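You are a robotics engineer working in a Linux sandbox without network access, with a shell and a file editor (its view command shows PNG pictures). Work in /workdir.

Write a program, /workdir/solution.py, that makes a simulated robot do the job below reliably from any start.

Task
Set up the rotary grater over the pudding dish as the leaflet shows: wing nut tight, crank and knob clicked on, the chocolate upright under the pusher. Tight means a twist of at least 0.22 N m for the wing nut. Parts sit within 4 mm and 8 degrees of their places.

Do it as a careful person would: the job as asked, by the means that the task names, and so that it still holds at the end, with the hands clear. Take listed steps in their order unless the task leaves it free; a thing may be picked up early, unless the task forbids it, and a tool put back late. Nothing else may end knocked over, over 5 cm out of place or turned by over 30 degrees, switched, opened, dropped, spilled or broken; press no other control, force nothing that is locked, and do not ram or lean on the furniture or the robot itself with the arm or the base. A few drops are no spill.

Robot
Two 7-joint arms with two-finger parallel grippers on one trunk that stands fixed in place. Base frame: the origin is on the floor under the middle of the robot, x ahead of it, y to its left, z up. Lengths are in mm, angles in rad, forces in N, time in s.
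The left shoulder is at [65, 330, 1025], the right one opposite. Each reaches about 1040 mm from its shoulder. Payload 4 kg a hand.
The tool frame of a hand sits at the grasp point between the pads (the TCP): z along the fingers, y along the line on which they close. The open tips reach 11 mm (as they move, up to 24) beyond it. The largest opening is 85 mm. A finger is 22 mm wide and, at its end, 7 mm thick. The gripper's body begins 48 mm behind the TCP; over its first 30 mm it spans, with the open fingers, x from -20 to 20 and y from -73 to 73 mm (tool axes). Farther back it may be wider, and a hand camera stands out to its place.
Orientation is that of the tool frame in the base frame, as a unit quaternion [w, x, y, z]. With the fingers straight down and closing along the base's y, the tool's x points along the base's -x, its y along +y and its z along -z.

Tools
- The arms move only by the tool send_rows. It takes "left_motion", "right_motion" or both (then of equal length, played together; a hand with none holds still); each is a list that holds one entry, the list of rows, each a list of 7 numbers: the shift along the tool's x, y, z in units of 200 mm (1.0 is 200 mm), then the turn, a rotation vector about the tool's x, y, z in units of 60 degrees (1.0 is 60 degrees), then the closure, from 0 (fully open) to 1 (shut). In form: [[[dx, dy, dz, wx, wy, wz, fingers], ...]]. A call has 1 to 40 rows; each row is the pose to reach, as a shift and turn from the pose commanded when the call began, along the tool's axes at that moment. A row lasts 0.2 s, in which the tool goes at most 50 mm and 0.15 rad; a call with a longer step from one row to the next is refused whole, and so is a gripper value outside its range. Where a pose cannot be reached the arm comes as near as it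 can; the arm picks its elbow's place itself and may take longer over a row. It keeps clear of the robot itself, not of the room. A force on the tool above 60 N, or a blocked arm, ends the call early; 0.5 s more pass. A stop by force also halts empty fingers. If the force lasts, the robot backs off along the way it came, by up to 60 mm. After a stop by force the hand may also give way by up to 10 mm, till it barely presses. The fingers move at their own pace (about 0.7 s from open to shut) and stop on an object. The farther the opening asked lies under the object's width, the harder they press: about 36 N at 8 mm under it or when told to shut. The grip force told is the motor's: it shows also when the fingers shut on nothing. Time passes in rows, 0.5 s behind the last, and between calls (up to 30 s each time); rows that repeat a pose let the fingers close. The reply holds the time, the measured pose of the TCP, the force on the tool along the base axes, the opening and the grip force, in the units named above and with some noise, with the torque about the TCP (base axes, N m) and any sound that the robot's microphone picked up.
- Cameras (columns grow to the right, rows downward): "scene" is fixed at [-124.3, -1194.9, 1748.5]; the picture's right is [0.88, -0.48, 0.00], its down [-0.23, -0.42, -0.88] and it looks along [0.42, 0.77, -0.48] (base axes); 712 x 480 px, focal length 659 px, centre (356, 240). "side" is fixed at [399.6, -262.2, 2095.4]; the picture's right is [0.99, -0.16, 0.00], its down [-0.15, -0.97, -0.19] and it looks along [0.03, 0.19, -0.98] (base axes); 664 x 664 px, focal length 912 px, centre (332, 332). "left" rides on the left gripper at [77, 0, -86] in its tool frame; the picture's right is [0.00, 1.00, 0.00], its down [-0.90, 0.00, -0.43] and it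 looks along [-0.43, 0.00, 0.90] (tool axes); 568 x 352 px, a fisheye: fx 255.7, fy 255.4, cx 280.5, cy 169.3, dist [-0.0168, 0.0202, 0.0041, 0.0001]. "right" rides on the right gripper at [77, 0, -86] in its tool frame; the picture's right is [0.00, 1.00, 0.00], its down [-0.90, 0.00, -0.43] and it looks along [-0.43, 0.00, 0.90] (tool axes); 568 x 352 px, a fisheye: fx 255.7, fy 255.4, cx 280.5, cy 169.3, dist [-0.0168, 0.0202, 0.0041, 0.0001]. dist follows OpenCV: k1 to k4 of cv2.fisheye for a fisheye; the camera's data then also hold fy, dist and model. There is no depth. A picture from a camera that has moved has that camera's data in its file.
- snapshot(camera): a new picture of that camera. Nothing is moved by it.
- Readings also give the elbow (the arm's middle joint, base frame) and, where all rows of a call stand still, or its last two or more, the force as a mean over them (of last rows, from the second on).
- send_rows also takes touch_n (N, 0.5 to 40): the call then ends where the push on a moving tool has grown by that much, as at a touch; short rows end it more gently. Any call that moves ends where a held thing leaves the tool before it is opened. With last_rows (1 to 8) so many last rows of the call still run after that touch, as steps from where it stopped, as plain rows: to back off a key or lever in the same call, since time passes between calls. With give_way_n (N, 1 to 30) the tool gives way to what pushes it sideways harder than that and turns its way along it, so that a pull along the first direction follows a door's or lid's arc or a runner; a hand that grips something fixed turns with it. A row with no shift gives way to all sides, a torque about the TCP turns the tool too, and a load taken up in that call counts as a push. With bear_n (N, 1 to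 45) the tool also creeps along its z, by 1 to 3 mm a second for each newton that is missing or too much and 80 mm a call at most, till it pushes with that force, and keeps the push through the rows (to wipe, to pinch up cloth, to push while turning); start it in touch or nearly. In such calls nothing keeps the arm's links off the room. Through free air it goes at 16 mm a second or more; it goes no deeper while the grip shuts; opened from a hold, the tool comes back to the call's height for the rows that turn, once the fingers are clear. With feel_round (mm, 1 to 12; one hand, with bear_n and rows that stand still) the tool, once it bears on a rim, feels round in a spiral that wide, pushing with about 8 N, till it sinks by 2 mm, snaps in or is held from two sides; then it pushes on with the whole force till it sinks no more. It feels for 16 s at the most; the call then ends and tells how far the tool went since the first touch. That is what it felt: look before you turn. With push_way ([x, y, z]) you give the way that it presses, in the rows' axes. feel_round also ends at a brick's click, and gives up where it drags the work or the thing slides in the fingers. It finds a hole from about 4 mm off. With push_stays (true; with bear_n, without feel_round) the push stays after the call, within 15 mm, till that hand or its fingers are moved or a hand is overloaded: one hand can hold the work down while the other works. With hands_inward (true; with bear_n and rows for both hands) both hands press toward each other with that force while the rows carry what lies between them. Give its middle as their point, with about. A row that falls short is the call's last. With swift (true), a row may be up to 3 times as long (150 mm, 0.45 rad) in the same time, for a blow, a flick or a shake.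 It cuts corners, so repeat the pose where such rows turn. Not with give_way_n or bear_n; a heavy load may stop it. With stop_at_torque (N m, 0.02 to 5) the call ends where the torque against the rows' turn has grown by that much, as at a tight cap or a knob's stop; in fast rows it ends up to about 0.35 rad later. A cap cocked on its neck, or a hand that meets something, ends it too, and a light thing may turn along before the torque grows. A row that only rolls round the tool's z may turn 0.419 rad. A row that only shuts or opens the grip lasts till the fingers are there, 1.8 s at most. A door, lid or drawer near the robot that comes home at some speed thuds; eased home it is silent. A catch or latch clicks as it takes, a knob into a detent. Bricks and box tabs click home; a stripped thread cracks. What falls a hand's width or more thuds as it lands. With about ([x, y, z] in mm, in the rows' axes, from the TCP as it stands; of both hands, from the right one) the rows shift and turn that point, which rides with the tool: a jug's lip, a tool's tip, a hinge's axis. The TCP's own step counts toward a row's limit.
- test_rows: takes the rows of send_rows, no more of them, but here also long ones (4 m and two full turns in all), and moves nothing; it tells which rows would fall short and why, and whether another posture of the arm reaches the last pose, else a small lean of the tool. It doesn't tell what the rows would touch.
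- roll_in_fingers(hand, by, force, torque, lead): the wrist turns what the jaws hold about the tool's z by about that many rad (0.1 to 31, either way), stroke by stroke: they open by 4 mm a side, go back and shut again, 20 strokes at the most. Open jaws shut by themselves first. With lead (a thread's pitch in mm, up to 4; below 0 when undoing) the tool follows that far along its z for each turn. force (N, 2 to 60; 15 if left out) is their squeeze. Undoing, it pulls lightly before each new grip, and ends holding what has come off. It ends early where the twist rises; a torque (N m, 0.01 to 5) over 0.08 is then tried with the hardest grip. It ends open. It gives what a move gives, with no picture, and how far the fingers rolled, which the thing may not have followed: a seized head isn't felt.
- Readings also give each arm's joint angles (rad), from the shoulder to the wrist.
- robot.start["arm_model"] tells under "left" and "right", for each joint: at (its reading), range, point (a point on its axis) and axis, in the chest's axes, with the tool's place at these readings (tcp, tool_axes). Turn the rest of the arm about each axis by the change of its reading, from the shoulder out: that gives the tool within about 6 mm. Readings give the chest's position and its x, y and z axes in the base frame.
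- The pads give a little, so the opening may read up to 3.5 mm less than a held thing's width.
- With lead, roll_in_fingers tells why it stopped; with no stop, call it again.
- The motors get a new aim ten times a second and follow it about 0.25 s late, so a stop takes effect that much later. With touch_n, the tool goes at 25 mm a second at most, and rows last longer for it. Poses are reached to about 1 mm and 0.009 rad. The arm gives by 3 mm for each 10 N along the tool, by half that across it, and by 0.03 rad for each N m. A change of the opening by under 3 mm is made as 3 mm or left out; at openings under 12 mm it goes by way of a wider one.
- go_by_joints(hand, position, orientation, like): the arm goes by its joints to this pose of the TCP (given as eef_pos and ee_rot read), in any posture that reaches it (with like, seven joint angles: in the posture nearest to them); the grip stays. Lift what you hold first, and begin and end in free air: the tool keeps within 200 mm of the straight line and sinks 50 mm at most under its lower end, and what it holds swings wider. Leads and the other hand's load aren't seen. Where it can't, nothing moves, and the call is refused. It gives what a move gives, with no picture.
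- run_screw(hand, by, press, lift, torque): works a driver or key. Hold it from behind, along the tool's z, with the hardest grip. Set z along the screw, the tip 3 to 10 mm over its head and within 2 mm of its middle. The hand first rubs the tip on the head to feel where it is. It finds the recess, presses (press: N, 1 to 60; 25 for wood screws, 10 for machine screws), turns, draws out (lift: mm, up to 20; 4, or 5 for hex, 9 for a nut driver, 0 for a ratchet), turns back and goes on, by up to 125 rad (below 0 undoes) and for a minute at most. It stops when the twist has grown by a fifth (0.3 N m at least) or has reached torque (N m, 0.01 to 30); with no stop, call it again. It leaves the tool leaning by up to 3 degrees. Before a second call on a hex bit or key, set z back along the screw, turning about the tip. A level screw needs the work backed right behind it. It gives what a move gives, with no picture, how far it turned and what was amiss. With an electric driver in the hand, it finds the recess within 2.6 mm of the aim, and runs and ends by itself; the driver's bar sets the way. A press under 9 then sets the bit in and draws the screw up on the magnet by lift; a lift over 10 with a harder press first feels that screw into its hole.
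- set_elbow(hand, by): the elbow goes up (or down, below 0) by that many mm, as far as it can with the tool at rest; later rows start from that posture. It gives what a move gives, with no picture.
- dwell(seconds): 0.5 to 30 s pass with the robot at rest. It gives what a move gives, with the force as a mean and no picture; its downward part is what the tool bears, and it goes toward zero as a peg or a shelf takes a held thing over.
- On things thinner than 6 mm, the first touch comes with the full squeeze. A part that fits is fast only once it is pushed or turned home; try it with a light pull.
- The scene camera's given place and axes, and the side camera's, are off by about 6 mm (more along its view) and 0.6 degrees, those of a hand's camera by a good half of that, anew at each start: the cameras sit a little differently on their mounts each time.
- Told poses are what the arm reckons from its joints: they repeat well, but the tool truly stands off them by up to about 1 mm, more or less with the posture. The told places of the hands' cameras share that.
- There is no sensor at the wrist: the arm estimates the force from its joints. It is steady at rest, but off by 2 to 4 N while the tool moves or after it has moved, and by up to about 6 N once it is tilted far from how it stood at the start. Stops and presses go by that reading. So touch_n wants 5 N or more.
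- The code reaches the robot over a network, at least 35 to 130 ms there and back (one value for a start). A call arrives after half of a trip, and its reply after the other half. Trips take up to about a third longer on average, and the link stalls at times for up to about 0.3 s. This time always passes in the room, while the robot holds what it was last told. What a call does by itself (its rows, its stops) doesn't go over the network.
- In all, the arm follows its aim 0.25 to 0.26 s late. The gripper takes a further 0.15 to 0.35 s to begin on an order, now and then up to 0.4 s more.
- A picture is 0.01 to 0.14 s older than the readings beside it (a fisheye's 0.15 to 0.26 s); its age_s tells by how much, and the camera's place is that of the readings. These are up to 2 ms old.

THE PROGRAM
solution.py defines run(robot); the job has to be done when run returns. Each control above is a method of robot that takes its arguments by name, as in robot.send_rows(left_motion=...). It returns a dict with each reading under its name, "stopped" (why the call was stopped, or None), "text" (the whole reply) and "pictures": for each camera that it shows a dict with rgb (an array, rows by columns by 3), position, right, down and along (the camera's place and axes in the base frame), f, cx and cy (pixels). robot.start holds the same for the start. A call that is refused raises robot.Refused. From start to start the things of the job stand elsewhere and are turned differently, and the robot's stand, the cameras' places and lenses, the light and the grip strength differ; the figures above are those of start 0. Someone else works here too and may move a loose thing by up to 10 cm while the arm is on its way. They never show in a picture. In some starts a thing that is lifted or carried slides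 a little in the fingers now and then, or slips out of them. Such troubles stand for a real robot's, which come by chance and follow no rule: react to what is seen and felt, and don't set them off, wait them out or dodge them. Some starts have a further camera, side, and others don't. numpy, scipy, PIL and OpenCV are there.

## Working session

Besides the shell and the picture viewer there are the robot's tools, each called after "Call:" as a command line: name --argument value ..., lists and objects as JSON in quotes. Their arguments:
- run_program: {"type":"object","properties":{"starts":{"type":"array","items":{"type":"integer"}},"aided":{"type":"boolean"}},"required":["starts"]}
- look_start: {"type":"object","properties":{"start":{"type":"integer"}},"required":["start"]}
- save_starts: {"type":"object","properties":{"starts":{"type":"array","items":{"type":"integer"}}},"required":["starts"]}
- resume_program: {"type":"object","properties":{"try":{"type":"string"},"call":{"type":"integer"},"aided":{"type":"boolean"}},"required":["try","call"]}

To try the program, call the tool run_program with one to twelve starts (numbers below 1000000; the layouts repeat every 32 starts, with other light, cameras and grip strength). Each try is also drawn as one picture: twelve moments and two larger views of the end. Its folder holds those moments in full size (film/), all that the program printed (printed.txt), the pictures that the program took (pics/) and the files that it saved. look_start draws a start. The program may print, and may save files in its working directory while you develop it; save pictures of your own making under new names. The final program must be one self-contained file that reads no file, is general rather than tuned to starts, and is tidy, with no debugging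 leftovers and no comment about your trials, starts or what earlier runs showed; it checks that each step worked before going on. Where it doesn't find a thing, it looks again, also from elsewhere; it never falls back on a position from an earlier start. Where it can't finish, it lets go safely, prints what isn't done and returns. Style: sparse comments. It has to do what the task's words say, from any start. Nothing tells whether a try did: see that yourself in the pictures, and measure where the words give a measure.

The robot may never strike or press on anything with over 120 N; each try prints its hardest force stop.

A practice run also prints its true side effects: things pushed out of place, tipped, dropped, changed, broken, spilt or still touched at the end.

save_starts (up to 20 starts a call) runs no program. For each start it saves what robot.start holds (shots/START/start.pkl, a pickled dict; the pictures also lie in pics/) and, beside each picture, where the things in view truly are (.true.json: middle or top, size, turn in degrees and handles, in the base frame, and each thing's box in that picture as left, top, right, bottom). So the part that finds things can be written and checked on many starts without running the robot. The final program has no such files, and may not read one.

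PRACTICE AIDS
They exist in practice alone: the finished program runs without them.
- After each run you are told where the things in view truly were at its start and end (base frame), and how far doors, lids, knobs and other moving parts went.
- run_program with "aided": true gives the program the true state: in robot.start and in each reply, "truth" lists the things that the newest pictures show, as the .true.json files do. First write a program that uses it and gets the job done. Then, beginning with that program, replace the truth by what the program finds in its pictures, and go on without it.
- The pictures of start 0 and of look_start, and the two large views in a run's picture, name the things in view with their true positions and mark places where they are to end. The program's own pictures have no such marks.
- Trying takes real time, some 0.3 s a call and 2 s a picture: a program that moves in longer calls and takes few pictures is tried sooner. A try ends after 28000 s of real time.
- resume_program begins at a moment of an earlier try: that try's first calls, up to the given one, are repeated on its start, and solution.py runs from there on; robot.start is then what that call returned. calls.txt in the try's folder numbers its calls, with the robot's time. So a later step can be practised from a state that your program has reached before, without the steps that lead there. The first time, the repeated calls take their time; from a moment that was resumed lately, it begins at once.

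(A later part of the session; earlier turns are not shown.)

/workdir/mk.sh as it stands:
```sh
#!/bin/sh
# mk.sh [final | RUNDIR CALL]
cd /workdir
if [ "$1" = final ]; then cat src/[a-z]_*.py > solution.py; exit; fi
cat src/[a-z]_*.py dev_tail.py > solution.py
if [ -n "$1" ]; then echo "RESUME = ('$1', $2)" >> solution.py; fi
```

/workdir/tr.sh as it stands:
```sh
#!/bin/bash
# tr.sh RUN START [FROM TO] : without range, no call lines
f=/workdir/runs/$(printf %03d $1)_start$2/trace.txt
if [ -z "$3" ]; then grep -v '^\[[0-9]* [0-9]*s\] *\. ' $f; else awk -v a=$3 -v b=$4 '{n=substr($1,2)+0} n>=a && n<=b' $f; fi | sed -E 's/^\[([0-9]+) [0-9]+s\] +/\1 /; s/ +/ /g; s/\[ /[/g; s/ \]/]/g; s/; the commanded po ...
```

View /workdir/runs/055_start107/film.png

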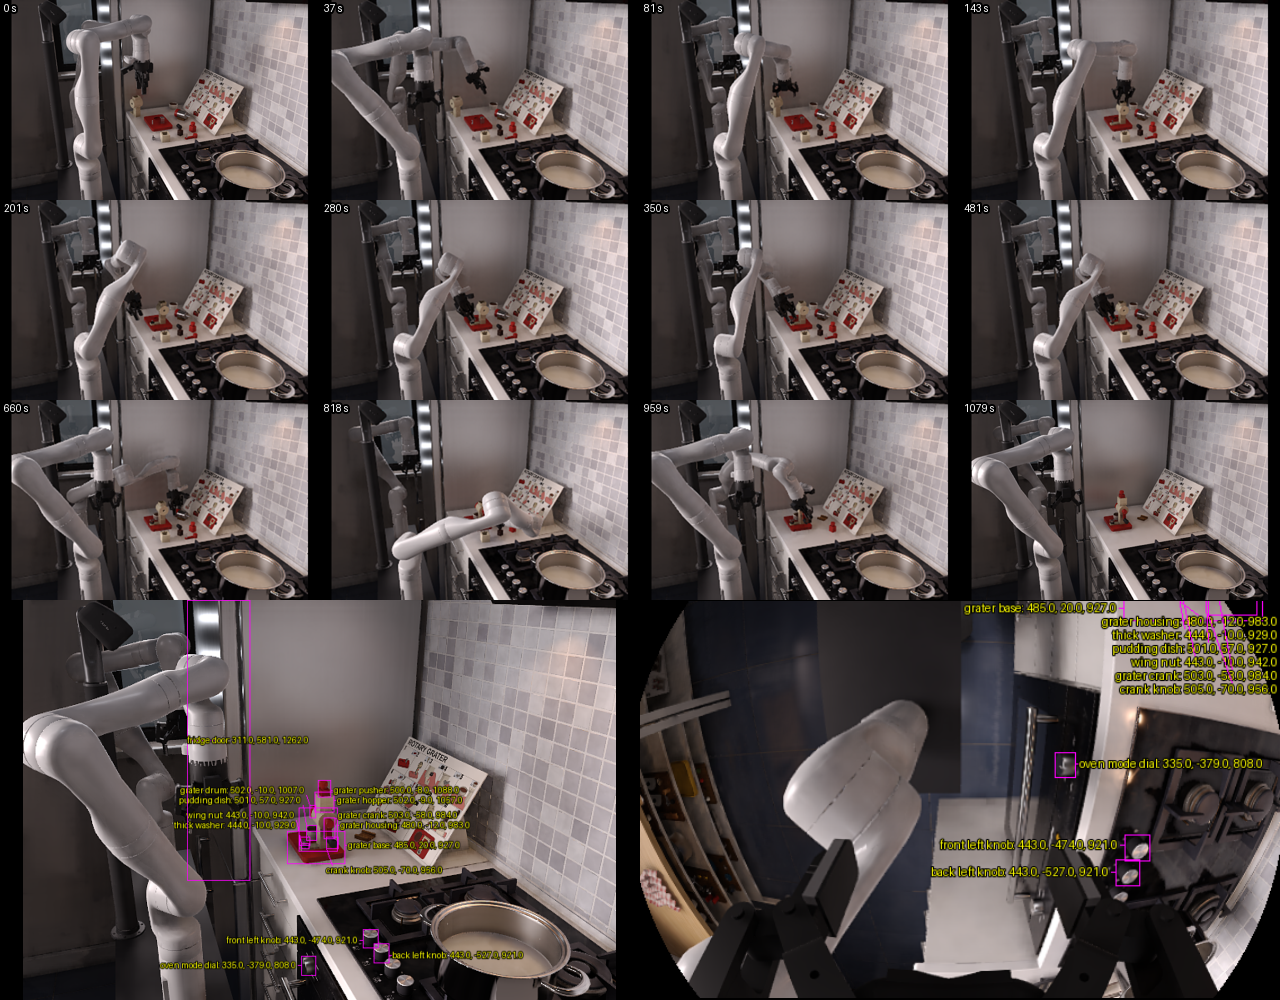

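```bash
cd /workdir && awk '{printf "%s:%s:%s ", $1,$2,substr($4,1,1)} END{print ""}' runs/055_start107/calls.txt | fold -w 220 | tail -24; ls runs/055_start107/pics/*.png | xargs -n1 basename | tr '\n' ' '; cat src/g_arm.py | sed -n 1,100p
```

```text
:235.9:s 125:237.0:d 126:237.1:s 127:238.9:s 128:240.5:g 129:243.2:g 130:245.0:g 131:246.1:d 132:246.2:s 133:249.0:s 134:251.8:s 135:253.0:s 136:257.4:s 137:259.4:s 138:263.7:s 139:265.4:s 140:269.9:s 141:272.3:s 142:275
.3:s 143:276.5:s 144:279.8:s 145:281.4:s 146:285.7:s 147:286.9:s 148:291.4:s 149:293.4:s 150:296.4:s 151:298.1:s 152:301.4:s 153:303.6:s 154:308.1:s 155:309.3:s 156:313.9:s 157:315.7:s 158:320.3:s 159:321.6:s 160:326.1:s
 161:327.8:s 162:330.8:s 163:332.5:s 164:335.8:s 165:337.6:s 166:342.2:s 167:343.9:s 168:348.1:s 169:349.7:s 170:352.8:s 171:354.0:s 172:357.2:s 173:358.8:s 174:363.4:s 175:364.6:s 176:369.3:s 177:371.4:s 178:376.2:s 179
:377.9:s 180:382.6:s 181:384.2:s 182:387.3:s 183:389.0:s 184:392.2:s 185:393.8:s 186:398.4:s 187:399.6:s 188:404.4:s 189:406.6:s 190:410.8:s 191:412.0:s 192:414.7:s 193:416.9:s 194:418.1:s 195:419.8:s 196:422.0:s 197:424
.2:s 198:426.5:s 199:428.7:s 200:431.0:s 201:433.2:s 202:435.4:s 203:437.3:s 204:440.3:g 205:442.4:g 206:444.6:g 207:446.6:g 208:448.9:g 209:451.2:g 210:453.3:g 211:455.4:g 212:456.9:g 213:458.1:d 214:458.1:s 215:461.0:s
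 216:463.8:s 217:464.9:s 218:469.3:s 219:471.3:s 220:475.6:s 221:476.8:s 222:481.2:s 223:482.8:s 224:485.9:s 225:487.5:s 226:490.7:s 227:492.5:s 228:496.9:s 229:498.1:s 230:499.5:s 231:501.0:s 232:502.4:s 233:503.8:s 234
:505.6:s 235:507.0:s 236:509.5:s 237:511.1:s 238:512.7:s 239:514.3:s 240:515.9:s 241:517.5:s 242:519.1:s 243:520.7:s 244:522.3:s 245:523.9:s 246:526.1:s 247:530.5:s 248:532.2:s 249:533.6:s 250:535.1:s 251:536.5:s 252:537
.9:s 253:540.3:s 254:542.3:s 255:543.5:s 256:545.2:s 257:547.3:s 258:548.9:s 259:550.5:s 260:552.5:s 261:554.3:s 262:555.5:s 263:557.2:s 264:559.6:s 265:561.4:s 266:562.6:s 267:564.2:s 268:568.8:g 269:574.0:g 270:579.2:g
 271:580.9:s 272:583.3:g 273:586.0:g 274:588.8:g 275:591.6:g 276:594.3:g 277:596.1:g 278:597.1:s 279:598.2:d 280:598.4:s 281:600.1:s 282:602.7:s 283:604.5:s 284:606.1:s 285:607.0:g 286:609.4:g 287:611.6:g 288:613.7:g 289
:615.2:g 290:617.0:g 291:618.5:g 292:619.6:d 293:619.7:s 294:621.8:s 295:625.0:s 296:626.0:s 297:628.5:s 298:630.1:s 299:631.5:s 300:633.8:s 301:634.9:d 302:635.0:s 303:637.9:s 304:640.4:g 305:642.5:g 306:650.2:g 307:651
.8:g 308:652.8:s 309:653.9:d 310:654.0:s 311:655.8:s 312:658.4:s 313:660.2:s 314:661.9:s 315:662.7:g 316:664.9:g 317:666.8:g 318:668.5:g 319:669.8:g 320:670.6:g 321:671.7:d 322:672.0:s 323:674.5:s 324:680.1:s 325:681.1:s
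 326:687.3:s 327:688.9:s 328:690.3:s 329:692.5:s 330:693.6:d 331:693.7:s 332:699.5:g 333:706.4:g 334:710.1:s 335:713.9:g 336:716.4:g 337:718.6:g 338:720.8:s 339:723.0:s 340:726.7:g 341:727.8:g 342:730.3:g 343:732.7:g 344
:735.2:g 345:736.6:s 346:740.5:g 347:744.3:g 348:745.3:s 349:746.4:d 350:746.6:s 351:748.4:s 352:751.0:s 353:752.8:s 354:754.4:s 355:755.5:g 356:757.5:g 357:759.6:g 358:761.7:g 359:763.3:g 360:765.0:g 361:766.9:g 362:768
.5:s 363:769.8:g 364:770.9:g 365:772.0:g 366:773.4:g 367:775.7:g 368:778.9:s 369:782.4:s 370:783.4:s 371:784.5:d 372:784.6:s 373:786.2:s 374:791.1:s 375:792.3:s 376:793.5:s 377:794.7:s 378:795.9:s 379:797.1:s 380:798.3:s
 381:799.5:s 382:800.7:s 383:801.9:s 384:804.2:s 385:806.0:s 386:807.6:s 387:809.9:s 388:811.0:d 389:811.0:s 390:816.3:g 391:818.3:g 392:820.0:s 393:821.8:g 394:823.3:g 395:824.5:g 396:825.8:g 397:826.8:s 398:827.9:d 399
:828.0:s 400:829.9:s 401:832.5:s 402:834.1:s 403:835.8:s 404:837.0:g 405:838.2:g 406:839.4:g 407:840.5:g 408:841.7:g 409:842.9:s 410:844.3:g 411:846.2:g 412:848.4:g 413:851.6:s 414:855.4:s 415:856.4:s 416:857.5:d 417:857
.6:s 418:859.5:s 419:865.0:s 420:866.2:s 421:867.4:s 422:868.6:s 423:869.8:s 424:871.0:s 425:872.2:s 426:873.4:s 427:874.6:s 428:875.8:s 429:878.1:s 430:879.3:s 431:880.9:s 432:882.5:s 433:884.8:s 434:885.9:d 435:886.2:s
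 436:890.0:g 437:892.0:g 438:893.8:s 439:895.2:g 440:896.2:s 441:897.3:d 442:897.4:s 443:899.2:s 444:901.8:s 445:904.3:s 446:905.9:s 447:906.9:g 448:908.3:g 449:909.5:g 450:910.8:g 451:912.3:g 452:913.5:g 453:914.6:d 454
:914.7:s 455:916.1:s 456:920.1:s 457:922.1:s 458:923.5:s 459:925.8:s 460:928.0:s 461:929.1:d 462:929.3:s 463:932.3:g 464:934.4:g 465:935.6:s 466:937.0:g 467:940.9:g 468:944.8:g 469:946.7:g 470:947.7:s 471:948.8:d 472:948
.9:s 473:950.6:s 474:953.2:s 475:955.0:s 476:956.6:s 477:957.5:g 478:959.2:g 479:960.4:g 480:961.7:g 481:963.3:g 482:964.5:g 483:965.6:d 484:965.7:s 485:967.0:s 486:971.4:s 487:973.0:s 488:974.6:s 489:976.8:s 490:977.9:d
 491:978.0:s 492:980.2:s 493:981.3:g 494:982.4:d 495:982.5:s 496:984.0:s 497:985.1:d 498:985.2:s 499:986.5:s 500:987.6:d 501:987.7:s 502:989.0:s 503:990.1:d 504:990.2:s 505:991.5:s 506:992.6:d 507:992.8:s 508:994.1:s 509
:995.2:d 510:995.3:s 511:996.7:s 512:997.8:d 513:997.9:s 514:999.1:s 515:1000.2:d 516:1000.4:s 517:1001.6:s 518:1002.7:d 519:1002.8:s 520:1008.5:g 521:1010.9:g 522:1012.5:s 523:1015.1:g 524:1017.6:g 525:1018.6:s 526:1019
.7:d 527:1019.9:s 528:1021.7:s 529:1024.3:s 530:1026.1:s 531:1027.8:s 532:1028.8:g 533:1030.2:g 534:1031.7:g 535:1033.7:g 536:1034.9:g 537:1036.1:g 538:1037.2:d 539:1037.3:s 540:1038.7:s 541:1043.5:s 542:1045.5:s 543:104
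6.9:s 544:1049.1:s 545:1052.1:s 546:1053.2:d 547:1053.3:s 548:1055.3:s 549:1057.0:g 550:1059.3:g 551:1061.7:g 552:1064.4:g 553:1065.5:d 554:1065.6:s 555:1067.0:g 556:1070.2:g 557:1074.5:g 558:1078.8:g 
000_left.png 000_right.png 000_scene.png 000_side.png 012_left.png 021_left.png 028_left.png 039_right.png 042_right.png 046_right.png 050_right.png 053_right.png 060_right.png 068_right.png 081_right.png 089_right.png 099_right.png 115_right.png 123_right.png 132_right.png 145_right.png 153_right.png 159_right.png 253_right.png 324_left.png 337_left.png 347_left.png 355_left.png 368_left.png 377_left.png 401_right.png 424_right.png 441_right.png 452_right.png 470_right.png 489_right.png 496_right.png 509_right.png 517_right.png 527_left.png 540_left.png 547_left.png 551_left.png 554_left.png 557_left.png 560_left.png 563_left.png 566_left.png 569_left.png 572_left.png 575_left.png 584_right.png 596_right.png 604_right.png 612_right.png 

# ---------------------------------------------------------------- the arms

class Trouble(Exception):
    """A step went wrong and can be tried again."""


class NoWay(Trouble):
    """An arm finds no free way to its goal."""


class Lost(Exception):
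    """The job can't be finished."""


def between(A, B, s):
    return pose(A[:3, 3] + s * (B[:3, 3] - A[:3, 3]), A[:3, :3] @ rot(s * rotvec(inv(A) @ B)))


class Arm:
    def __init__(self, cell, side):
        self.cell, self.side = cell, side
        self.chain = Chain(cell.reply["arm_model"][side], vec(*cell.reply["chest position"]))
        self.mount = np.eye(4)
        self.closure = float(np.clip(1 - self.opening / 85, 0, 1))
        self.holds = self.held = self.width = None

    def read(self, key):
        return np.array(self.cell.reply[f"{self.side}_{key}"], float)

    T = property(lambda self: read_pose(self.cell.reply, self.side))
    q = property(lambda self: self.read("joint angles"))
    force = property(lambda self: self.read("contact_force"))
    moment = property(lambda self: self.read("moment"))
    opening = property(lambda self: float(self.read("opening")))

    def rows(self, poses):
        steps = [inv(self.T) @ T for T in poses]
        return [[[*(D[:3, 3] / 200).tolist(), *(rotvec(D) / np.radians(60)).tolist(), self.closure] for D in steps]]

    def follow(self, poses, **options):
        """Through these poses, a row each; more rows where a step is too long for one."""
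        path = []
        for A, B in zip([self.T, *poses], poses):
            far, turned = gap(A, B)
            n = int(max(far / 45, turned / 8.2)) + 1
            path += [between(A, B, k / n) for k in range(1, n + 1)]
        reply = self.cell.call("send_rows", **{self.side + "_motion": self.rows(path[:40])}, **options)
        return reply if len(path) <= 40 or self.mishap(reply) else self.follow(path[40:], **options)

    def move(self, T, step=25, rest=1, **options):
        """Straight to T, `step` mm a row."""
        far, turned = gap(self.T, T)
        n = int(max(far / step, turned / 7)) + 1
        return self.follow([between(self.T, T, k / n) for k in range(1, n + 1)] + [T] * rest, **options)

    def slide(self, d, **options):
        return self.move(moved(self.T, d), **options)

    def go(self, T, **options):
        before, reply = self.T, self.move(T, **options)
        if "leant on" in reply["text"]:
            self.move(before)
        self.check(reply)

    def open_to(self, opening, T=None):
        self.closure = float(np.clip(1 - opening / 85, 0, 1))
        return self.follow([self.T if T is None else T] * 3)

    def hop(self, q, T=None, splits=2):
        """Through free air to the posture q."""
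        T = self.chain.forward(q)[2][0] if T is None else T
        try:
            reply = self.cell.call("go_by_joints", hand=self.side, position=T[:3, 3].tolist(), orientation=quaternion(T), like=q.tolist())
        except self.cell.robot.Refused:
            if splits:
                self.hop(self.q + 0.45 * (q - self.q), None, splits - 1)
                return self.hop(q, T, splits - 1)
            reply = self.move(T)
        self.check(reply)

    def mishap(self, reply):
        if self.holds and self.opening < self.width - 5:
            return f"the {self.holds} has slipped out of the fingers"
        if "out of reach" in reply["text"] or "leant on" in reply["text"]:
            return f"the {self.side} arm is hindered"
        return reply["stopped"]

    def check(self, reply):
        if self.mishap(reply):
            raise Trouble(self.mishap(reply))

    def view(self, reply):
        return View(reply["pictures"][self.side], self.mount, apply(self.T, hand_screen(self.opening)))

    def look(self):
        self.cell.call("dwell", seconds=0.5)
        return self.view(self.cell.robot.snapshot(camera=self.side))
```

```bash
cd /workdir && ./mk.sh && tail -5 solution.py | cut -c1-150
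```

```text
        log(traceback.format_exc()); print(traceback.format_exc()[-300:])
    try:
        j = _JOB[0]; print('summary', ' '.join(_EV))
    except Exception: pass
    log('END', _JOB[0].reply['clock'], 'loose', _JOB[0].loose); print('calls', _N[0], 'real', round(time.time() - _T0), 'loose', _JOB[0].loose)
```

Call:
run_program --starts '[107,109,112,115]' --aided true

```text
start 107: the program ran to its end; ended at 1257 s after 689 calls; force stops 1, the hardest at 70 N; side effects: none; picture: runs/056_start107/film.png
truly, at the start (base frame, mm): grater base middle [487.0, 20.0, 927.0], turned -89.0 degrees; grater housing middle [392.0, 191.0, 965.0], turned -164.0 degrees; thick washer middle [674.0, 123.0, 904.0], turned -155.0 degrees; pudding dish middle [662.0, 211.0, 918.0], turned -166.0 degrees; grater drum middle [658.0, 40.0, 929.0], turned -64.0 degrees; grater hopper middle [461.0, -177.0, 920.0], turned -97.0 degrees; chocolate chunk middle [559.0, -149.0, 915.0], turned 116.0 degrees; grater pusher middle [642.0, -129.0, 928.0], turned 104.0 degrees; wing nut middle [406.0, -153.0, 909.0], turned 86.0 degrees; grater crank middle [601.0, -199.0, 915.0], turned -178.0 degrees; crank knob middle [585.0, -73.0, 912.0], turned 90.0 degrees; drum rest middle [656.0, 42.0, 906.0], turned -56.0 degrees; top left drawer unit drawer middle [578.0, 8.0, 780.0], slid to 0.0 (shut 0.0, open 470.0); small burner cap middle [569.0, -402.0, 931.0], turned -90.0 degrees; small burner crown middle [569.0, -402.0, 923.0], turned -90.0 degrees; front left knob middle [443.0, -474.0, 921.0], turned to 0.0 degrees (shut 0.0, open 160.0)
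truly, at the end (base frame, mm): grater base middle [486.0, 19.0, 927.0], turned -89.0 degrees; grater housing middle [481.0, -13.0, 983.0], turned -90.0 degrees; thick washer middle [445.0, -11.0, 929.0], turned 122.0 degrees; pudding dish middle [501.0, 57.0, 927.0], turned 62.0 degrees; grater drum middle [503.0, -12.0, 1007.0], turned 0.0 degrees; grater hopper middle [502.0, -11.0, 1057.0], turned -90.0 degrees; chocolate chunk middle [500.0, -13.0, 1045.0], turned 88.0 degrees; grater pusher middle [501.0, -10.0, 1088.0], turned 90.0 degrees; wing nut middle [444.0, -11.0, 942.0], turned 32.0 degrees; grater crank middle [503.0, -59.0, 984.0], turned -14.0 degrees; crank knob middle [504.0, -71.0, 957.0], turned 9.0 degrees; fridge door middle [311.0, 581.0, 1262.0], turned to -0.0 degrees (shut 0.0, open 112.0); oven mode dial middle [335.0, -379.0, 808.0], turned to 0.0 degrees (shut 0.0, open 270.0); front left knob middle [443.0, -474.0, 921.0], turned to 0.0 degrees (shut 0.0, open 160.0); back left knob middle [443.0, -527.0, 921.0], turned to 0.0 degrees (shut 0.0, open 160.0)
truly, parts that move: top left drawer unit drawer slides from 0 (shut) to 470 (open) mm: 0 at the start, 0 to 0 on the way, 0 at the end; front left knob turns from 0 (shut) to 160 (open) degrees: 0 at the start, 0 to 0 on the way, 0 at the end; oven mode dial turns from 0 (shut) to 270 (open) degrees: 0 at the start, 0 to 0 on the way, 0 at the end; back left knob turns from 0 (shut) to 160 (open) degrees: 0 at the start, 0 to 0 on the way, 0 at the end; fridge door turns from 0 (shut) to 112 (open) degrees: 0 at the start, 0 to 0 on the way, -0 at the end; second left drawer unit drawer slides from 0 (shut) to 470 (open) mm: 0 at the start, 0 to 0 on the way, 0 at the end
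trying again: the wing nut isn't tight yet
trying again: stopped (left hand): the force on the tool passed its limit at 70 N (the readings are from after the stop); the commanded pose is now the measured one
the grater is set up
summary turns6.19 choc[-3.  -1.9 -1.2] set_down:hopper set_down:chocolate choc[ 1.9 -2.1 -2.7]
calls 687 real 947 loose set()

start 109: the program ran to its end; ended at 1165 s after 597 calls; force stops 0; side effects: none; picture: runs/056_start109/film.png
truly, at the start (base frame, mm): grater base middle [499.0, 18.0, 927.0], turned -90.0 degrees; grater housing middle [474.0, 184.0, 965.0], turned -146.0 degrees; thick washer middle [615.0, 1.0, 904.0], turned 94.0 degrees; pudding dish middle [635.0, 208.0, 918.0], turned -90.0 degrees; grater drum middle [612.0, 106.0, 929.0], turned -103.0 degrees; grater hopper middle [558.0, -125.0, 920.0], turned 176.0 degrees; chocolate chunk middle [681.0, 135.0, 915.0], turned 13.0 degrees; grater pusher middle [656.0, -119.0, 928.0], turned 114.0 degrees; wing nut middle [557.0, 223.0, 909.0], turned -97.0 degrees; grater crank middle [464.0, -190.0, 915.0], turned 90.0 degrees; crank knob middle [513.0, -209.0, 912.0], turned 137.0 degrees; small burner cap middle [569.0, -402.0, 931.0], turned -90.0 degrees; small burner crown middle [569.0, -402.0, 923.0], turned -90.0 degrees; pan support middle [569.0, -402.0, 931.0], turned -90.0 degrees; front left knob middle [443.0, -474.0, 921.0], turned to 0.0 degrees (shut 0.0, open 160.0); fridge door middle [311.0, 581.0, 1262.0], turned to 0.0 degrees (shut 0.0, open 112.0)
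truly, at the end (base frame, mm): grater base middle [498.0, 19.0, 927.0], turned -93.0 degrees; grater housing middle [490.0, -12.0, 983.0], turned -92.0 degrees; thick washer middle [455.0, -9.0, 929.0], turned -53.0 degrees; pudding dish middle [515.0, 56.0, 927.0], turned 148.0 degrees; grater drum middle [512.0, -12.0, 1007.0], turned -3.0 degrees; grater hopper middle [512.0, -11.0, 1057.0], turned 88.0 degrees; chocolate chunk middle [510.0, -9.0, 1044.0], turned 2.0 degrees; grater pusher middle [510.0, -10.0, 1087.0], turned 88.0 degrees; wing nut middle [455.0, -9.0, 942.0], turned 143.0 degrees; grater crank middle [510.0, -59.0, 984.0], turned -55.0 degrees; crank knob middle [510.0, -71.0, 956.0], turned 177.0 degrees; fridge door middle [311.0, 581.0, 1262.0], turned to 0.0 degrees (shut 0.0, open 112.0); oven mode dial middle [335.0, -379.0, 808.0], turned to 0.0 degrees (shut 0.0, open 270.0); front left knob middle [443.0, -474.0, 921.0], turned to 0.0 degrees (shut 0.0, open 160.0); back left knob middle [443.0, -527.0, 921.0], turned to 0.0 degrees (shut 0.0, open 160.0)
truly, parts that move: front left knob turns from 0 (shut) to 160 (open) degrees: 0 at the start, 0 to 0 on the way, 0 at the end; fridge door turns from 0 (shut) to 112 (open) degrees: 0 at the start, 0 to 0 on the way, 0 at the end; oven mode dial turns from 0 (shut) to 270 (open) degrees: 0 at the start, 0 to 0 on the way, 0 at the end; back left knob turns from 0 (shut) to 160 (open) degrees: 0 at the start, 0 to 0 on the way, 0 at the end; top left drawer unit drawer slides from 0 (shut) to 470 (open) mm: 0 at the start, 0 to 0 on the way, 0 at the end; second left drawer unit drawer slides from 0 (shut) to 470 (open) mm: 0 at the start, 0 to 0 on the way, 0 at the end
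trying again: the knob can't be seen where expected
the grater is set up
summary turns6.21 find_missing set_down:knob choc[-2.4 -1.6  3.5]
calls 597 real 934 loose set()

start 112: the program ran to its end; ended at 1044 s after 556 calls; force stops 0; side effects: none; picture: runs/056_start112/film.png
truly, at the start (base frame, mm): grater base middle [475.0, 16.0, 927.0], turned -94.0 degrees; grater housing middle [518.0, 191.0, 965.0], turned 33.0 degrees; thick washer middle [436.0, 212.0, 904.0], turned 157.0 degrees; pudding dish middle [650.0, 212.0, 918.0], turned -81.0 degrees; grater drum middle [635.0, 96.0, 929.0], turned -85.0 degrees; grater hopper middle [391.0, -147.0, 920.0], turned -94.0 degrees; chocolate chunk middle [620.0, -7.0, 915.0], turned -128.0 degrees; grater pusher middle [585.0, -185.0, 928.0], turned -116.0 degrees; wing nut middle [451.0, -223.0, 909.0], turned -171.0 degrees; grater crank middle [649.0, -72.0, 915.0], turned 158.0 degrees; crank knob middle [526.0, -123.0, 912.0], turned 153.0 degrees; small burner cap middle [569.0, -402.0, 931.0], turned -90.0 degrees; small burner crown middle [569.0, -402.0, 923.0], turned -90.0 degrees; pan support middle [569.0, -402.0, 931.0], turned -90.0 degrees; front left knob middle [443.0, -474.0, 921.0], turned to 0.0 degrees (shut 0.0, open 160.0); oven mode dial middle [335.0, -379.0, 808.0], turned to 0.0 degrees (shut 0.0, open 270.0)
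truly, at the end (base frame, mm): grater base middle [473.0, 16.0, 927.0], turned -95.0 degrees; grater housing middle [463.0, -16.0, 983.0], turned -95.0 degrees; thick washer middle [428.0, -10.0, 929.0], turned 117.0 degrees; pudding dish middle [492.0, 51.0, 927.0], turned 144.0 degrees; grater drum middle [486.0, -16.0, 1007.0], turned -12.0 degrees; grater hopper middle [486.0, -15.0, 1057.0], turned -95.0 degrees; chocolate chunk middle [487.0, -17.0, 1045.0], turned -95.0 degrees; grater pusher middle [487.0, -15.0, 1088.0], turned -95.0 degrees; wing nut middle [428.0, -10.0, 942.0], turned -164.0 degrees; grater crank middle [481.0, -63.0, 983.0], turned -144.0 degrees; crank knob middle [480.0, -75.0, 956.0], turned 171.0 degrees; fridge door middle [311.0, 581.0, 1262.0], turned to 0.0 degrees (shut 0.0, open 112.0); oven mode dial middle [335.0, -379.0, 808.0], turned to 0.0 degrees (shut 0.0, open 270.0); front left knob middle [443.0, -474.0, 921.0], turned to 0.0 degrees (shut 0.0, open 160.0); back left knob middle [443.0, -527.0, 921.0], turned to 0.0 degrees (shut 0.0, open 160.0)
truly, parts that move: front left knob turns from 0 (shut) to 160 (open) degrees: 0 at the start, 0 to 0 on the way, 0 at the end; oven mode dial turns from 0 (shut) to 270 (open) degrees: 0 at the start, 0 to 0 on the way, 0 at the end; back left knob turns from 0 (shut) to 160 (open) degrees: 0 at the start, 0 to 0 on the way, 0 at the end; fridge door turns from 0 (shut) to 112 (open) degrees: 0 at the start, 0 to 0 on the way, 0 at the end; top left drawer unit drawer slides from 0 (shut) to 470 (open) mm: 0 at the start, 0 to 0 on the way, 0 at the end; second left drawer unit drawer slides from 0 (shut) to 470 (open) mm: 0 at the start, 0 to 0 on the way, 0 at the end
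the grater is set up
summary turns6.22 set_down:crank choc[ 1.5  1.  -0.4]
calls 556 real 808 loose set()

start 115: the program ran to its end; ended at 1104 s after 568 calls; force stops 0; side effects: none; picture: runs/056_start115/film.png
truly, at the start (base frame, mm): grater base middle [499.0, 18.0, 927.0], turned -90.0 degrees; grater housing middle [483.0, 188.0, 965.0], turned -35.0 degrees; thick washer middle [407.0, -100.0, 904.0], turned 173.0 degrees; pudding dish middle [598.0, 210.0, 918.0], turned -93.0 degrees; grater drum middle [640.0, 107.0, 929.0], turned -100.0 degrees; grater hopper middle [653.0, -66.0, 920.0], turned -56.0 degrees; chocolate chunk middle [616.0, 25.0, 915.0], turned -49.0 degrees; grater pusher middle [650.0, -185.0, 928.0], turned -167.0 degrees; wing nut middle [385.0, 75.0, 909.0], turned 65.0 degrees; grater crank middle [520.0, -162.0, 915.0], turned 56.0 degrees; crank knob middle [454.0, -127.0, 912.0], turned -73.0 degrees; drum rest middle [640.0, 110.0, 906.0], turned -91.0 degrees; top left drawer unit drawer middle [578.0, 8.0, 780.0], slid to 0.0 (shut 0.0, open 470.0); small burner cap middle [569.0, -402.0, 931.0], turned -90.0 degrees; front left knob middle [443.0, -474.0, 921.0], turned to 0.0 degrees (shut 0.0, open 160.0); small burner crown middle [569.0, -402.0, 923.0], turned -90.0 degrees
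truly, at the end (base frame, mm): grater base middle [496.0, 18.0, 927.0], turned -91.0 degrees; grater housing middle [489.0, -15.0, 983.0], turned -91.0 degrees; thick washer middle [454.0, -12.0, 929.0], turned 125.0 degrees; pudding dish middle [512.0, 54.0, 927.0], turned 98.0 degrees; grater drum middle [511.0, -14.0, 1007.0], turned -1.0 degrees; grater hopper middle [511.0, -13.0, 1057.0], turned -91.0 degrees; chocolate chunk middle [508.0, -13.0, 1044.0], turned -91.0 degrees; grater pusher middle [510.0, -12.0, 1087.0], turned -91.0 degrees; wing nut middle [453.0, -12.0, 942.0], turned -11.0 degrees; grater crank middle [510.0, -61.0, 983.0], turned -25.0 degrees; crank knob middle [510.0, -73.0, 956.0], turned -1.0 degrees; fridge door middle [311.0, 581.0, 1262.0], turned to 0.0 degrees (shut 0.0, open 112.0); oven mode dial middle [335.0, -379.0, 808.0], turned to 0.0 degrees (shut 0.0, open 270.0); front left knob middle [443.0, -474.0, 921.0], turned to 0.0 degrees (shut 0.0, open 160.0); back left knob middle [443.0, -527.0, 921.0], turned to 0.0 degrees (shut 0.0, open 160.0)
truly, parts that move: top left drawer unit drawer slides from 0 (shut) to 470 (open) mm: 0 at the start, 0 to 0 on the way, 0 at the end; front left knob turns from 0 (shut) to 160 (open) degrees: 0 at the start, 0 to 0 on the way, 0 at the end; oven mode dial turns from 0 (shut) to 270 (open) degrees: 0 at the start, 0 to 0 on the way, 0 at the end; back left knob turns from 0 (shut) to 160 (open) degrees: 0 at the start, 0 to 0 on the way, 0 at the end; fridge door turns from 0 (shut) to 112 (open) degrees: 0 at the start, 0 to 0 on the way, 0 at the end; second left drawer unit drawer slides from 0 (shut) to 470 (open) mm: 0 at the start, 0 to 0 on the way, 0 at the end
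trying again: the wing nut isn't tight yet
trying again: the knob lies otherwise than thought
the grater is set up
summary turns6.19 set_down:knob choc[-0.5 -2.  -0.7]
calls 568 real 849 loose set()
```

```bash
cd /workdir && n=$(grep -n "passed its limit" runs/056_start107/trace.txt | head -1 | cut -d: -f1); W=230 ./tr.sh 56 107 0 2000 | sed -n "$((n-28)),$((n+14))p"
```

```text
308 . go_b l [570.3 170.7 993.8] F [1.8 -1.5 -1.4] Mz 0.24 op 52.9 
309 . go_b l [533.6 163.7 1003.6] F [1.7 -0.4 -1.8] Mz 0.15 op 52.9 
310 . go_b l [490.7 120.5 1015.7] F [3.5 1. -2.6] Mz -0.06 op 52.9 
311 . go_b l [490.9 120.6 1015.6] F [3.4 1. -2.7] Mz -0.04 op 52.9 
311 aim <drum left c34 w52 lean 10/46 cam 0.1 n6 to [502. -59.7 1007.5]> 
313 locate_in_hand drum M(0.74,239.4514558642453) 0.74 moved [-0.3 -0.1 -0.6] 0.4deg err [-1.3 -0.6 -1.1] tilt 90 yaw 2.0
313 locate_assembly base M(0.74,111.6112863877732) moved [0.2 -1.2 0.1] 0.7deg err [-1.1 -1. 0.4] tilt 0 yaw -89.0
313 insert left 
314 . send l [492.7 114. 1016.6] F [2.9 0. -3.2] Mz 0.13 op 52.9 {'touch_n': 10} 
315 . send l [493.2 54.3 1016.4] F [1.8 0.9 -1.7] Mz 0.03 op 52.9 {'touch_n': 7} 
316 . send l [492.5 31.3 1016.6] F [3.5 1.6 -2.8] Mz 0.05 op 52.9 {'touch_n': 7} stopped in row 20 : TOUCH
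316 insert -> True
316 let_go left
317 . send l [492.5 31.4 1016.6] F [2.7 0.6 -2.2] Mz 0.09 op 56.7 
318 . send l [492.5 31.4 1016.6] F [2.7 0.7 -2.4] Mz 0.07 op 62.9 
319 . send l [478.2 59.3 1030.4] F [1.6 -1.6 -1.5] Mz 0.25 op 62.9 {'touch_n': 15} 
321 sits drum M(0.90,70.0) moved [-0.5 0.4 -0.2] 0.8deg err [-1.9 -1.1 0.5] tilt 90 yaw 0.0
321 step
321 next_move crank
321 next_move -> <crank right c26 w25 lean 20/80 cam 0.5 n7 to [501.2 -46.1 1007.5]> True
321 seat <crank right c26 w25 lean 20/80 cam 0.5 n7 to [501.2 -46.1 1007.5]>
321 take <crank right c26 w25 lean 20/80 cam 0.5 n7 to [501.2 -46.1 1007.5]>
321 REFUSED go_by_joints it found no way there; nothing moved
322 . go_b l [546.1 75.3 1240.7] F [1.2 -2.7 -1.8] Mz 0.46 op 62.9 
322 REFUSED go_by_joints it found no way there; nothing moved
323 . go_b l [547. 99.7 1363.8] F [2.6 -1.2 -1.9] Mz 0.38 op 62.9 
324 . go_b l [509.3 126. 1505.1] F [3.8 -1.4 -1.5] Mz 0.27 op 62.9 
325 . go_b l [196.8 212.2 1808.1] F [4.2 -3.5 -1.2] Mz 0.49 op 62.9 
326 . go_b l [266.7 355.6 1755.7] F [0.9 -7.6 -1.9] Mz 0.72 op 66.7 stopped : the force on the tool passed its limit at 70 N (the readings are from after the stop)
326 !! take Trouble('stopped : the force on the tool passed its limit at 70 N (the readings are from after the stop)
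326 recover
327 . send l [250.4 329.6 1769.6] F [4.2 -1.5 0.8] Mz 0.67 op 63.7 {'touch_n': 15} 
328 . send l [250.7 330.1 1804.7] F [3.9 -1.6 -0.8] Mz 0.65 op 63.7 {'touch_n': 15} 
329 . send l [251.2 329.9 1839.8] F [3.4 -2. -1.5] Mz 0.53 op 63.7 {'touch_n': 15} 
330 . send l [230.9 304.4 1853.4] F [4.3 -2.1 -0.1] Mz 0.59 op 63.7 {'touch_n': 15} 
330 step
330 next_move crank
330 next_move -> <crank right c26 w25 lean 20/80 cam 0.5 n7 to [501.2 -46.1 1007.5]> True
330 seat <crank right c26 w25 lean 20/80 cam 0.5 n7 to [501.2 -46.1 1007.5]>
330 take <crank right c26 w25 lean 20/80 cam 0.5 n7 to [501.2 -46.1 1007.5]>
331 . go_b l [154.8 403.9 1828.6] F [4. -2.9 0.1] Mz 0.77 op 63.7 
332 . go_b l [213.1 410.7 1628.3] F [3.8 -1.8 -0.5] Mz 0.69 op 63.7 
333 . go_b l [190.3 345.9 1409.1] F [3.5 -0.8 -0.3] Mz 0.53 op 63.7 
```

```bash
cd /workdir && cat src/f_room.py src/i_cell.py
```

```text
# ---------------------------------------------------------------- the room, and ways through it

def region(*planes):
    """Convex solid: the points p with n.p <= n.q for each (n, q)."""
    return np.array([[*unit(vec(*n)), -unit(vec(*n)) @ vec(*q)] for n, q in planes])


def kitchen(corner):
    """The fixed furniture, laid out from the hob's front left corner."""
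    def at(x, y, z=0):
        return corner[0] + x, corner[1] + y, COUNTER + z

    def block(x, y0, y1, z):
        return region(((-1, 0, 0), at(x, 0)), ((0, -1, 0), at(0, y0)), ((0, 1, 0), at(0, y1)), ((0, 0, 1), at(0, 0, z)))

    return {
        "counter": block(-95, -2000, 2000, 0),
        "fridge": block(-118, 537, 2000, 2000),
        "fridge handle": block(-185, 1060, 1140, 2000),
        "hob": block(0, -2000, -35, 58),
        "pot": block(0, -2000, -255, 165),
        "back wall": block(530, -2000, 2000, 2000),
        "leaflet": region(((-0.82, 0, 0.57), at(302, 0)), ((0, 0, 1), at(0, 0, 285)), ((0, -1, 0), at(0, 30))),
        "hood": region(((-0.79, 0, -0.61), at(422, 0, 440)), ((0, 1, 0), at(0, 70)), ((0, 0, -1), at(0, 0, 440))),
    }


def room_gap(room, P):
    """Distance of the points P from the furniture."""
    free = np.inf
    for planes in room.values():
        out = P @ planes[:, :3].T + planes[:, 3]
        free = np.minimum(free, np.linalg.norm(np.maximum(out, 0), axis=-1) + np.minimum(out.max(-1), 0))
    return free


def line_of_balls(a, b, radius, n):
    return np.c_[np.linspace(a, b, n), np.full(n, radius)]


TRUNK = np.r_[line_of_balls(vec(-70, 0, 750), vec(-70, 0, 1450), 35, 17), [[-15, 0, 1540, 105]]]


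def hand_balls(opening, load=None):
    """Balls (x, y, z, radius) in the tool frame that cover the hand, and the points it carries."""
    y, tip = opening / 2, tip_reach(opening)
    balls = [(0, 0, z, 43) for z in (-265, -225, -185, -150, -115)] + [(81, 0, -98, 25), (-42, 0, -102, 23)]
    for s in (-1, 1):
        balls += [(62, 26 * s, -151, 24), (0, s * (y + 3), tip - 9, 13), (0, s * (y + 3), tip - 28, 13),
                  (0, s * (y + 16), tip - 47, 19), (0, s * (44 + 0.13 * opening), -64 - 0.1 * opening, 25)]
    if load is not None:
        cells = np.unique(np.round(load / 14), axis=0) * 14
        balls += [(*c, 10) for c in cells]
    return np.array(balls, float)


def arm_balls(chain, Q, hand):
    """Centres (per posture) and radii of the balls that cover an arm."""
    elbow, wrist, T = chain.forward(Q)
    upper = [chain.shoulder + s * (elbow - chain.shoulder) for s in np.linspace(0.25, 1, 6)]
    fore = [elbow + s * (wrist - elbow) for s in np.linspace(0.17, 1, 6)]
    tool = np.einsum("nij,kj->nki", T[:, :3, :3], hand[:, :3]) + T[:, None, :3, 3]
    return np.concatenate([np.stack(upper + fore, 1), tool], 1), np.r_[[52] * 5, 68, 58, 48, 46, 46, 50, 58, hand[:, 3]]


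def ball_gap(C, balls):
    return (cdist(C.reshape(-1, 3), balls[:, :3]) - balls[:, 3]).min(1).reshape(C.shape[:2])


class Space:
    """What an arm must keep clear of: furniture, the robot (balls) and the things on the counter (points)."""

    def __init__(self, chain, hand, room, balls, points):
        self.chain, self.hand, self.room = chain, hand, room
        self.balls, self.things = np.r_[TRUNK, balls], cKDTree(points)
        self.column = line_of_balls(chain.shoulder - 280 * EZ, chain.shoulder, 70, 6)

    def room_of(self, C, r):
        free = np.minimum(self.things.query(C, distance_upper_bound=110)[0], ball_gap(C, self.balls) - 15)
        free[:, 10:] = np.minimum(free[:, 10:], ball_gap(C[:, 10:], self.column))
        return np.minimum(np.minimum(free, room_gap(self.room, C)) - r, 50)

    def room_round(self, Q, count=None):
        """Free room round each ball of each posture; of the first `count` balls alone if given."""
        C, r = arm_balls(self.chain, Q, self.hand)
        return self.room_of(C[:, :count], r[:count])

    def clearance(self, Q):
        """For each posture, its least free room, and that above the layer in which unseen things may lie."""
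        C, r = arm_balls(self.chain, Q, self.hand)
        above = room_gap({"counter": self.room["counter"]}, C - 40 * EZ) - r
        return np.c_[self.room_of(C, r).min(1), above.min(1)]

    def hand_room(self, poses, spare=0):
        """Free room round the hand and its load at each of these poses; the furniture may come `spare` mm nearer."""
        C = self.hand[:, :3] @ np.swapaxes(poses[..., :3, :3], -1, -2) + poses[..., None, :3, 3]
        return (np.minimum(self.things.query(C, distance_upper_bound=55)[0], room_gap(self.room, C) + spare) - self.hand[:, 3]).min(-1)

    def postures(self, T, count=None):
        """The postures that reach T, and how awkward each is."""
        Q = self.chain.inverse(T, np.arange(-130, 131, 10))
        Q = Q[(self.chain.slack(Q) > 0.07) & (Q[:, 3] > 0.3)]
        if not len(Q):
            return Q, np.zeros(0)
        free = self.room_round(Q, count)
        ok = (free[:, :12].min(1) > 12) & (free.min(1) > 3)
        Q, links = Q[ok], free[ok, :12].min(1)
        tight = np.c_[self.chain.slack(Q) / 0.4, (Q[:, 3] - 0.2) / 0.45, np.abs(Q[:, 5]) / 0.4, links / 50]
        return Q, 15 * (np.maximum(1 - tight, 0) ** 2).sum(1)

    def link_room(self, T, now):
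        """Free room round the arm's links when the tool has gone straight to T from the posture `now`."""
        Q = self.chain.inverse(T, np.arange(-160, 161, 5))
        Q = Q[self.chain.slack(Q) > 0] if len(Q) else Q
        far = np.linalg.norm(Q - now, axis=1)
        return self.room_round(Q[far.argmin()][None], 12).min() if len(Q) and far.min() < 1 else -20

    def elbow_room(self, now, poses):
        """How far the links stay from the furniture while the tool goes through these poses in rows."""
        C, r = arm_balls(self.chain, self.chain.drift(now, poses), self.hand)
        return (room_gap(self.room, C[:, :12]) - r[:12]).min()

    def thread(self, stages, now):
        """The easiest unbroken run of postures through the stages (postures, awkwardness), and its cost."""
        total, links = stages[0][1] + 0.7 * np.linalg.norm(stages[0][0] - now, axis=1), []
        for (before, _), (Q, cost) in zip(stages, stages[1:]):
            if not len(before) or not len(Q):
                return None, np.inf
            far = cdist(before, Q)
            options = total[:, None] + np.where(far < 1.0, 3 * far ** 2, np.inf)
            links.append(options.argmin(0))
            total = options.min(0) + cost * 3 / len(stages)
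        picks = [total.argmin()]
        for link in links[::-1]:
            picks.append(link[picks[-1]])
        return [Q[k] for (Q, _), k in zip(stages, picks[::-1])], total.min()

    def open_between(self, a, b, margin):
        Q = np.linspace(a, b, int((np.abs(b - a) * vec(1, 1, 0.8, 0.8, 0.5, 0.5, 0.3)).sum() / 0.04) + 2)
        return (self.clearance(Q) >= margin(Q)).all()

    def route(self, a, b):
        """Postures from a to b with free straight ways between them, or None."""
        ends, rng = self.clearance(np.array([a, b])), np.random.default_rng(0)
        for wanted in (20, 8):
            def margin(Q):
                far = cdist(Q, [a, b])[..., None]
                return np.minimum(wanted, (ends - 2.5 + 10 * far + 25 * far ** 2).min(1))

            path = [a, b] if self.open_between(a, b, margin) else self.explore(a, b, margin, rng)
            if path:
                return self.shorten(path, margin, rng)
        return None

    def explore(self, a, b, margin, rng):
        trees = [([a], [-1]), ([b], [-1])]

        def grow(tree, goal, most):
            nodes, parents = tree
            k = int(np.linalg.norm(np.array(nodes) - goal, axis=1).argmin())
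            for _ in range(most):
                d = goal - nodes[k]
                last = np.linalg.norm(d) < 0.4
                q = goal if last else nodes[k] + 0.4 * unit(d)
                if not self.open_between(nodes[k], q, margin):
                    break
                nodes.append(q)
                parents.append(k)
                k = len(nodes) - 1
                if last:
                    return k, True
            return k, False

        def branch(tree, k):
            return [] if k < 0 else branch(tree, tree[1][k]) + [tree[0][k]]

        for n in range(900):
            s = rng.random()
            goal = a + s * (b - a) + rng.normal(size=7) * (0.3 + min(n, 300) / 400)
            goal = np.clip(goal, self.chain.limits[:, 0] + 0.1, self.chain.limits[:, 1] - 0.1)
            i, _ = grow(trees[n % 2], goal, 2)
            j, met = grow(trees[1 - n % 2], trees[n % 2][0][i], 30)
            if met:
                i, j = (i, j) if n % 2 == 0 else (j, i)
                return branch(trees[0], i) + branch(trees[1], j)[::-1][1:]
        return None

    def shorten(self, path, margin, rng):
        for _ in range(60):
            if len(path) < 3:
                break
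            i, j = np.sort(rng.choice(len(path) - 1, 2, replace=False))
            p, q = (path[k] + rng.random() * (path[k + 1] - path[k]) for k in (i, j))
            if self.open_between(p, q, margin):
                path = path[:i + 1] + [p, q] + path[j + 1:]
        short = [0]
        while short[-1] < len(path) - 1:
            i = short[-1]
            short.append(next(j for j in range(len(path) - 1, i, -1) if j == i + 1 or self.open_between(path[i], path[j], margin)))
        return [path[k] for k in short]


# ---------------------------------------------------------------- getting about

PARKED = {side: pose((150, 300 * s, 1150)) @ turn(EZ, 90 * s) @ DOWN for side, s in (("left", 1), ("right", -1))}


def aimed(spot, yaw, down, distance):
    """Tool pose whose camera looks at the spot along this heading, so many degrees below the level."""
    R = (turn(EZ, yaw + 180) @ DOWN @ turn(EY, 115.5 - down))[:3, :3]
    return pose(spot - R @ (vec(77, 0, -86) + distance * vec(-0.43, 0, 0.9)), R)


class Cell:
    """The robot, the furniture, and where the parts were last seen."""

    def __init__(self, robot):
        self.robot, self.reply = robot, robot.start
        self.right, self.left = self.arms = [Arm(self, side) for side in ("right", "left")]
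        self.at, self.loose = {}, set(SEATS)
        self.corner = self.room = None
        self.snapped, self.busy, self.setbacks = False, None, Counter()

    def call(self, name, **given):
        self.reply = getattr(self.robot, name)(**given)
        self.snapped |= "snap" in self.reply["text"].partition("heard")[2]
        for arm in self.arms:
            if arm.holds:
                self.at[arm.holds] = arm.T @ arm.held
        return self.reply

    @property
    def walls(self):
        return {name: planes for name, planes in self.room.items() if name != "counter"}

    def other(self, arm):
        return self.left if arm is self.right else self.right

    def over_counter(self, P, margin=0):
        P = P[..., :2] - self.corner
        return ((P > vec(-48, 0) + margin) & (P < vec(302, 525) - margin)).all(-1)

    def on_counter(self, x, y, z=0):
        return vec(*(self.corner + (x, y)), COUNTER + z)

    def obstacles(self):
        if not self.at:
            return np.array([self.on_counter(x, y, 130) for x in range(-40, 300, 15) for y in range(0, 525, 15)])
        return cloud({name: T for name, T in self.at.items() if name not in (self.right.holds, self.left.holds)})

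    def space(self, arm, points=None, hand=None, alone=False):
        other = self.other(arm)
        balls = line_of_balls(other.chain.shoulder - 280 * EZ, other.chain.shoulder, 70, 6)
        if not alone:
            C, r = arm_balls(other.chain, other.q, hand_balls(other.opening))
            balls = np.r_[np.c_[C[0], r], balls]
        if hand is None:
            hand = hand_balls(arm.opening, apply(arm.held, CLOUD[arm.holds]) if arm.holds else None)
        return Space(arm.chain, hand, self.room, balls, self.obstacles() if points is None else points)

    def travel(self, arm, T, posture=None):
        """Round all obstacles to the tool pose T."""
        space = self.space(arm)
        if posture is None:
            Q, cost = space.postures(T, 14)
            if not len(Q):
                raise Trouble(f"the {arm.side} arm can't reach its goal")
            posture = Q[(cost + 2 * np.linalg.norm(Q - arm.q, axis=1)).argmin()]
        path = space.route(arm.q, posture)
        if path is None:
            raise NoWay(f"the {arm.side} arm finds no free way")
        stops = [q for a, b in zip(path, path[1:]) for q in np.linspace(a, b, int(np.abs(b - a)[:6].max() / 0.8) + 2)[1:]]
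        for q in stops[:-1]:
            arm.hop(q)
        arm.hop(posture, T)

    def parked(self, arm):
        return gap(arm.T, PARKED[arm.side])[0] < 10

    def park(self, arm):
        other = self.other(arm)
        try:
            if not self.parked(arm):
                self.travel(arm, PARKED[arm.side])
        except NoWay:
            if self.parked(other) or other.holds:
                raise
            for each in (other, arm):
                self.travel(each, PARKED[each.side])

    def withdraw(self, arm):
        """Out from among the things, by the straight ways that leave hand and arm most room."""
        points, space = self.obstacles(), self.space(arm)
        for _ in range(4):
            T = arm.T
            if space.hand_room(T) > 14 and T[2, 3] > COUNTER + 65 and space.link_room(T, arm.q) > 8:
                return

            def room(way):
                poses = [moved(T, d * way) for d in (4, 10, 20, 35)]
                close = sum(min(hand_clearance(A, round(arm.opening), points), 9) for A in poses)
                links = space.link_room(poses[-1], arm.q)
                return 2 * close + space.hand_room(poses[-1]) / 2 + 5 * way[2] + min(links, 25) / 2 + 6 * min(links - 10, 0)

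            back, ahead = -T[:3, 2], unit(T[:3, 2] * vec(1, 1, 0))
            ways = [unit(way) for way in (back, EZ, back + EZ, back + T[:3, 0], back - T[:3, 0], EZ + ahead / 2, EZ - EY / 2)]
            arm.move(moved(T, 35 * max(ways, key=room)), step=10, touch_n=15)

    def viewpoint(self, arm, spot, yaw, down, distance):
        """(cost, tool pose, posture) from which the arm sees the spot about as asked, with nothing in between."""
        space, options = self.space(arm), [(np.inf, None, None)]
        for turned, steeper, farther in product(range(-180, 180, 30), (0, -20, 20), (0, 50)):
            T = aimed(spot, yaw + turned, down + steeper, distance + farther)
            sight = spot + np.arange(45, 140, 10)[:, None] * unit((T @ EYE)[:3, 3] - spot)
            cost = abs(turned) / 8 + abs(steeper) / 4 + farther / 10
            cost += 30 * (distance < 250 and space.things.query(sight)[0].min() < 15)
            if cost < min(o[0] for o in options) and T[2, 3] > COUNTER + 50 and space.hand_room(T) > 15:
                Q, effort = space.postures(T)
                effort = cost + effort + np.linalg.norm(Q - arm.q, axis=1)
                options += [(c, T, q) for c, q in zip(effort, Q)]
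        return min(options, key=lambda o: o[0])

    def look_at(self, arm, spot, yaw, down, distance):
        """A list with the picture, or an empty one if there is no place to take it from."""
        _, T, posture = self.viewpoint(arm, spot, yaw, down, distance)
        if T is None:
            return []
        self.travel(arm, T, posture)
        return [arm.look()]

    def survey(self, arm, stops):
        self.park(self.other(arm))
        arm.open_to(85)
        return [view for x, y, yaw in stops for view in self.look_at(arm, self.on_counter(x, y), yaw, 85, 290)]

    def look_closely(self, spot, yaw=0, down=70):
        """As look_at, from near, with the arm that gets there more easily."""
        distance = max(170, (COUNTER + 172 - spot[2]) / np.sin(np.radians(down)))
        arm = min(self.arms, key=lambda a: self.viewpoint(a, spot, yaw, down, distance)[0] + 10 * self.parked(a))
        self.park(self.other(arm))
        arm.open_to(85)
        return self.look_at(arm, spot, yaw, down, distance)
```

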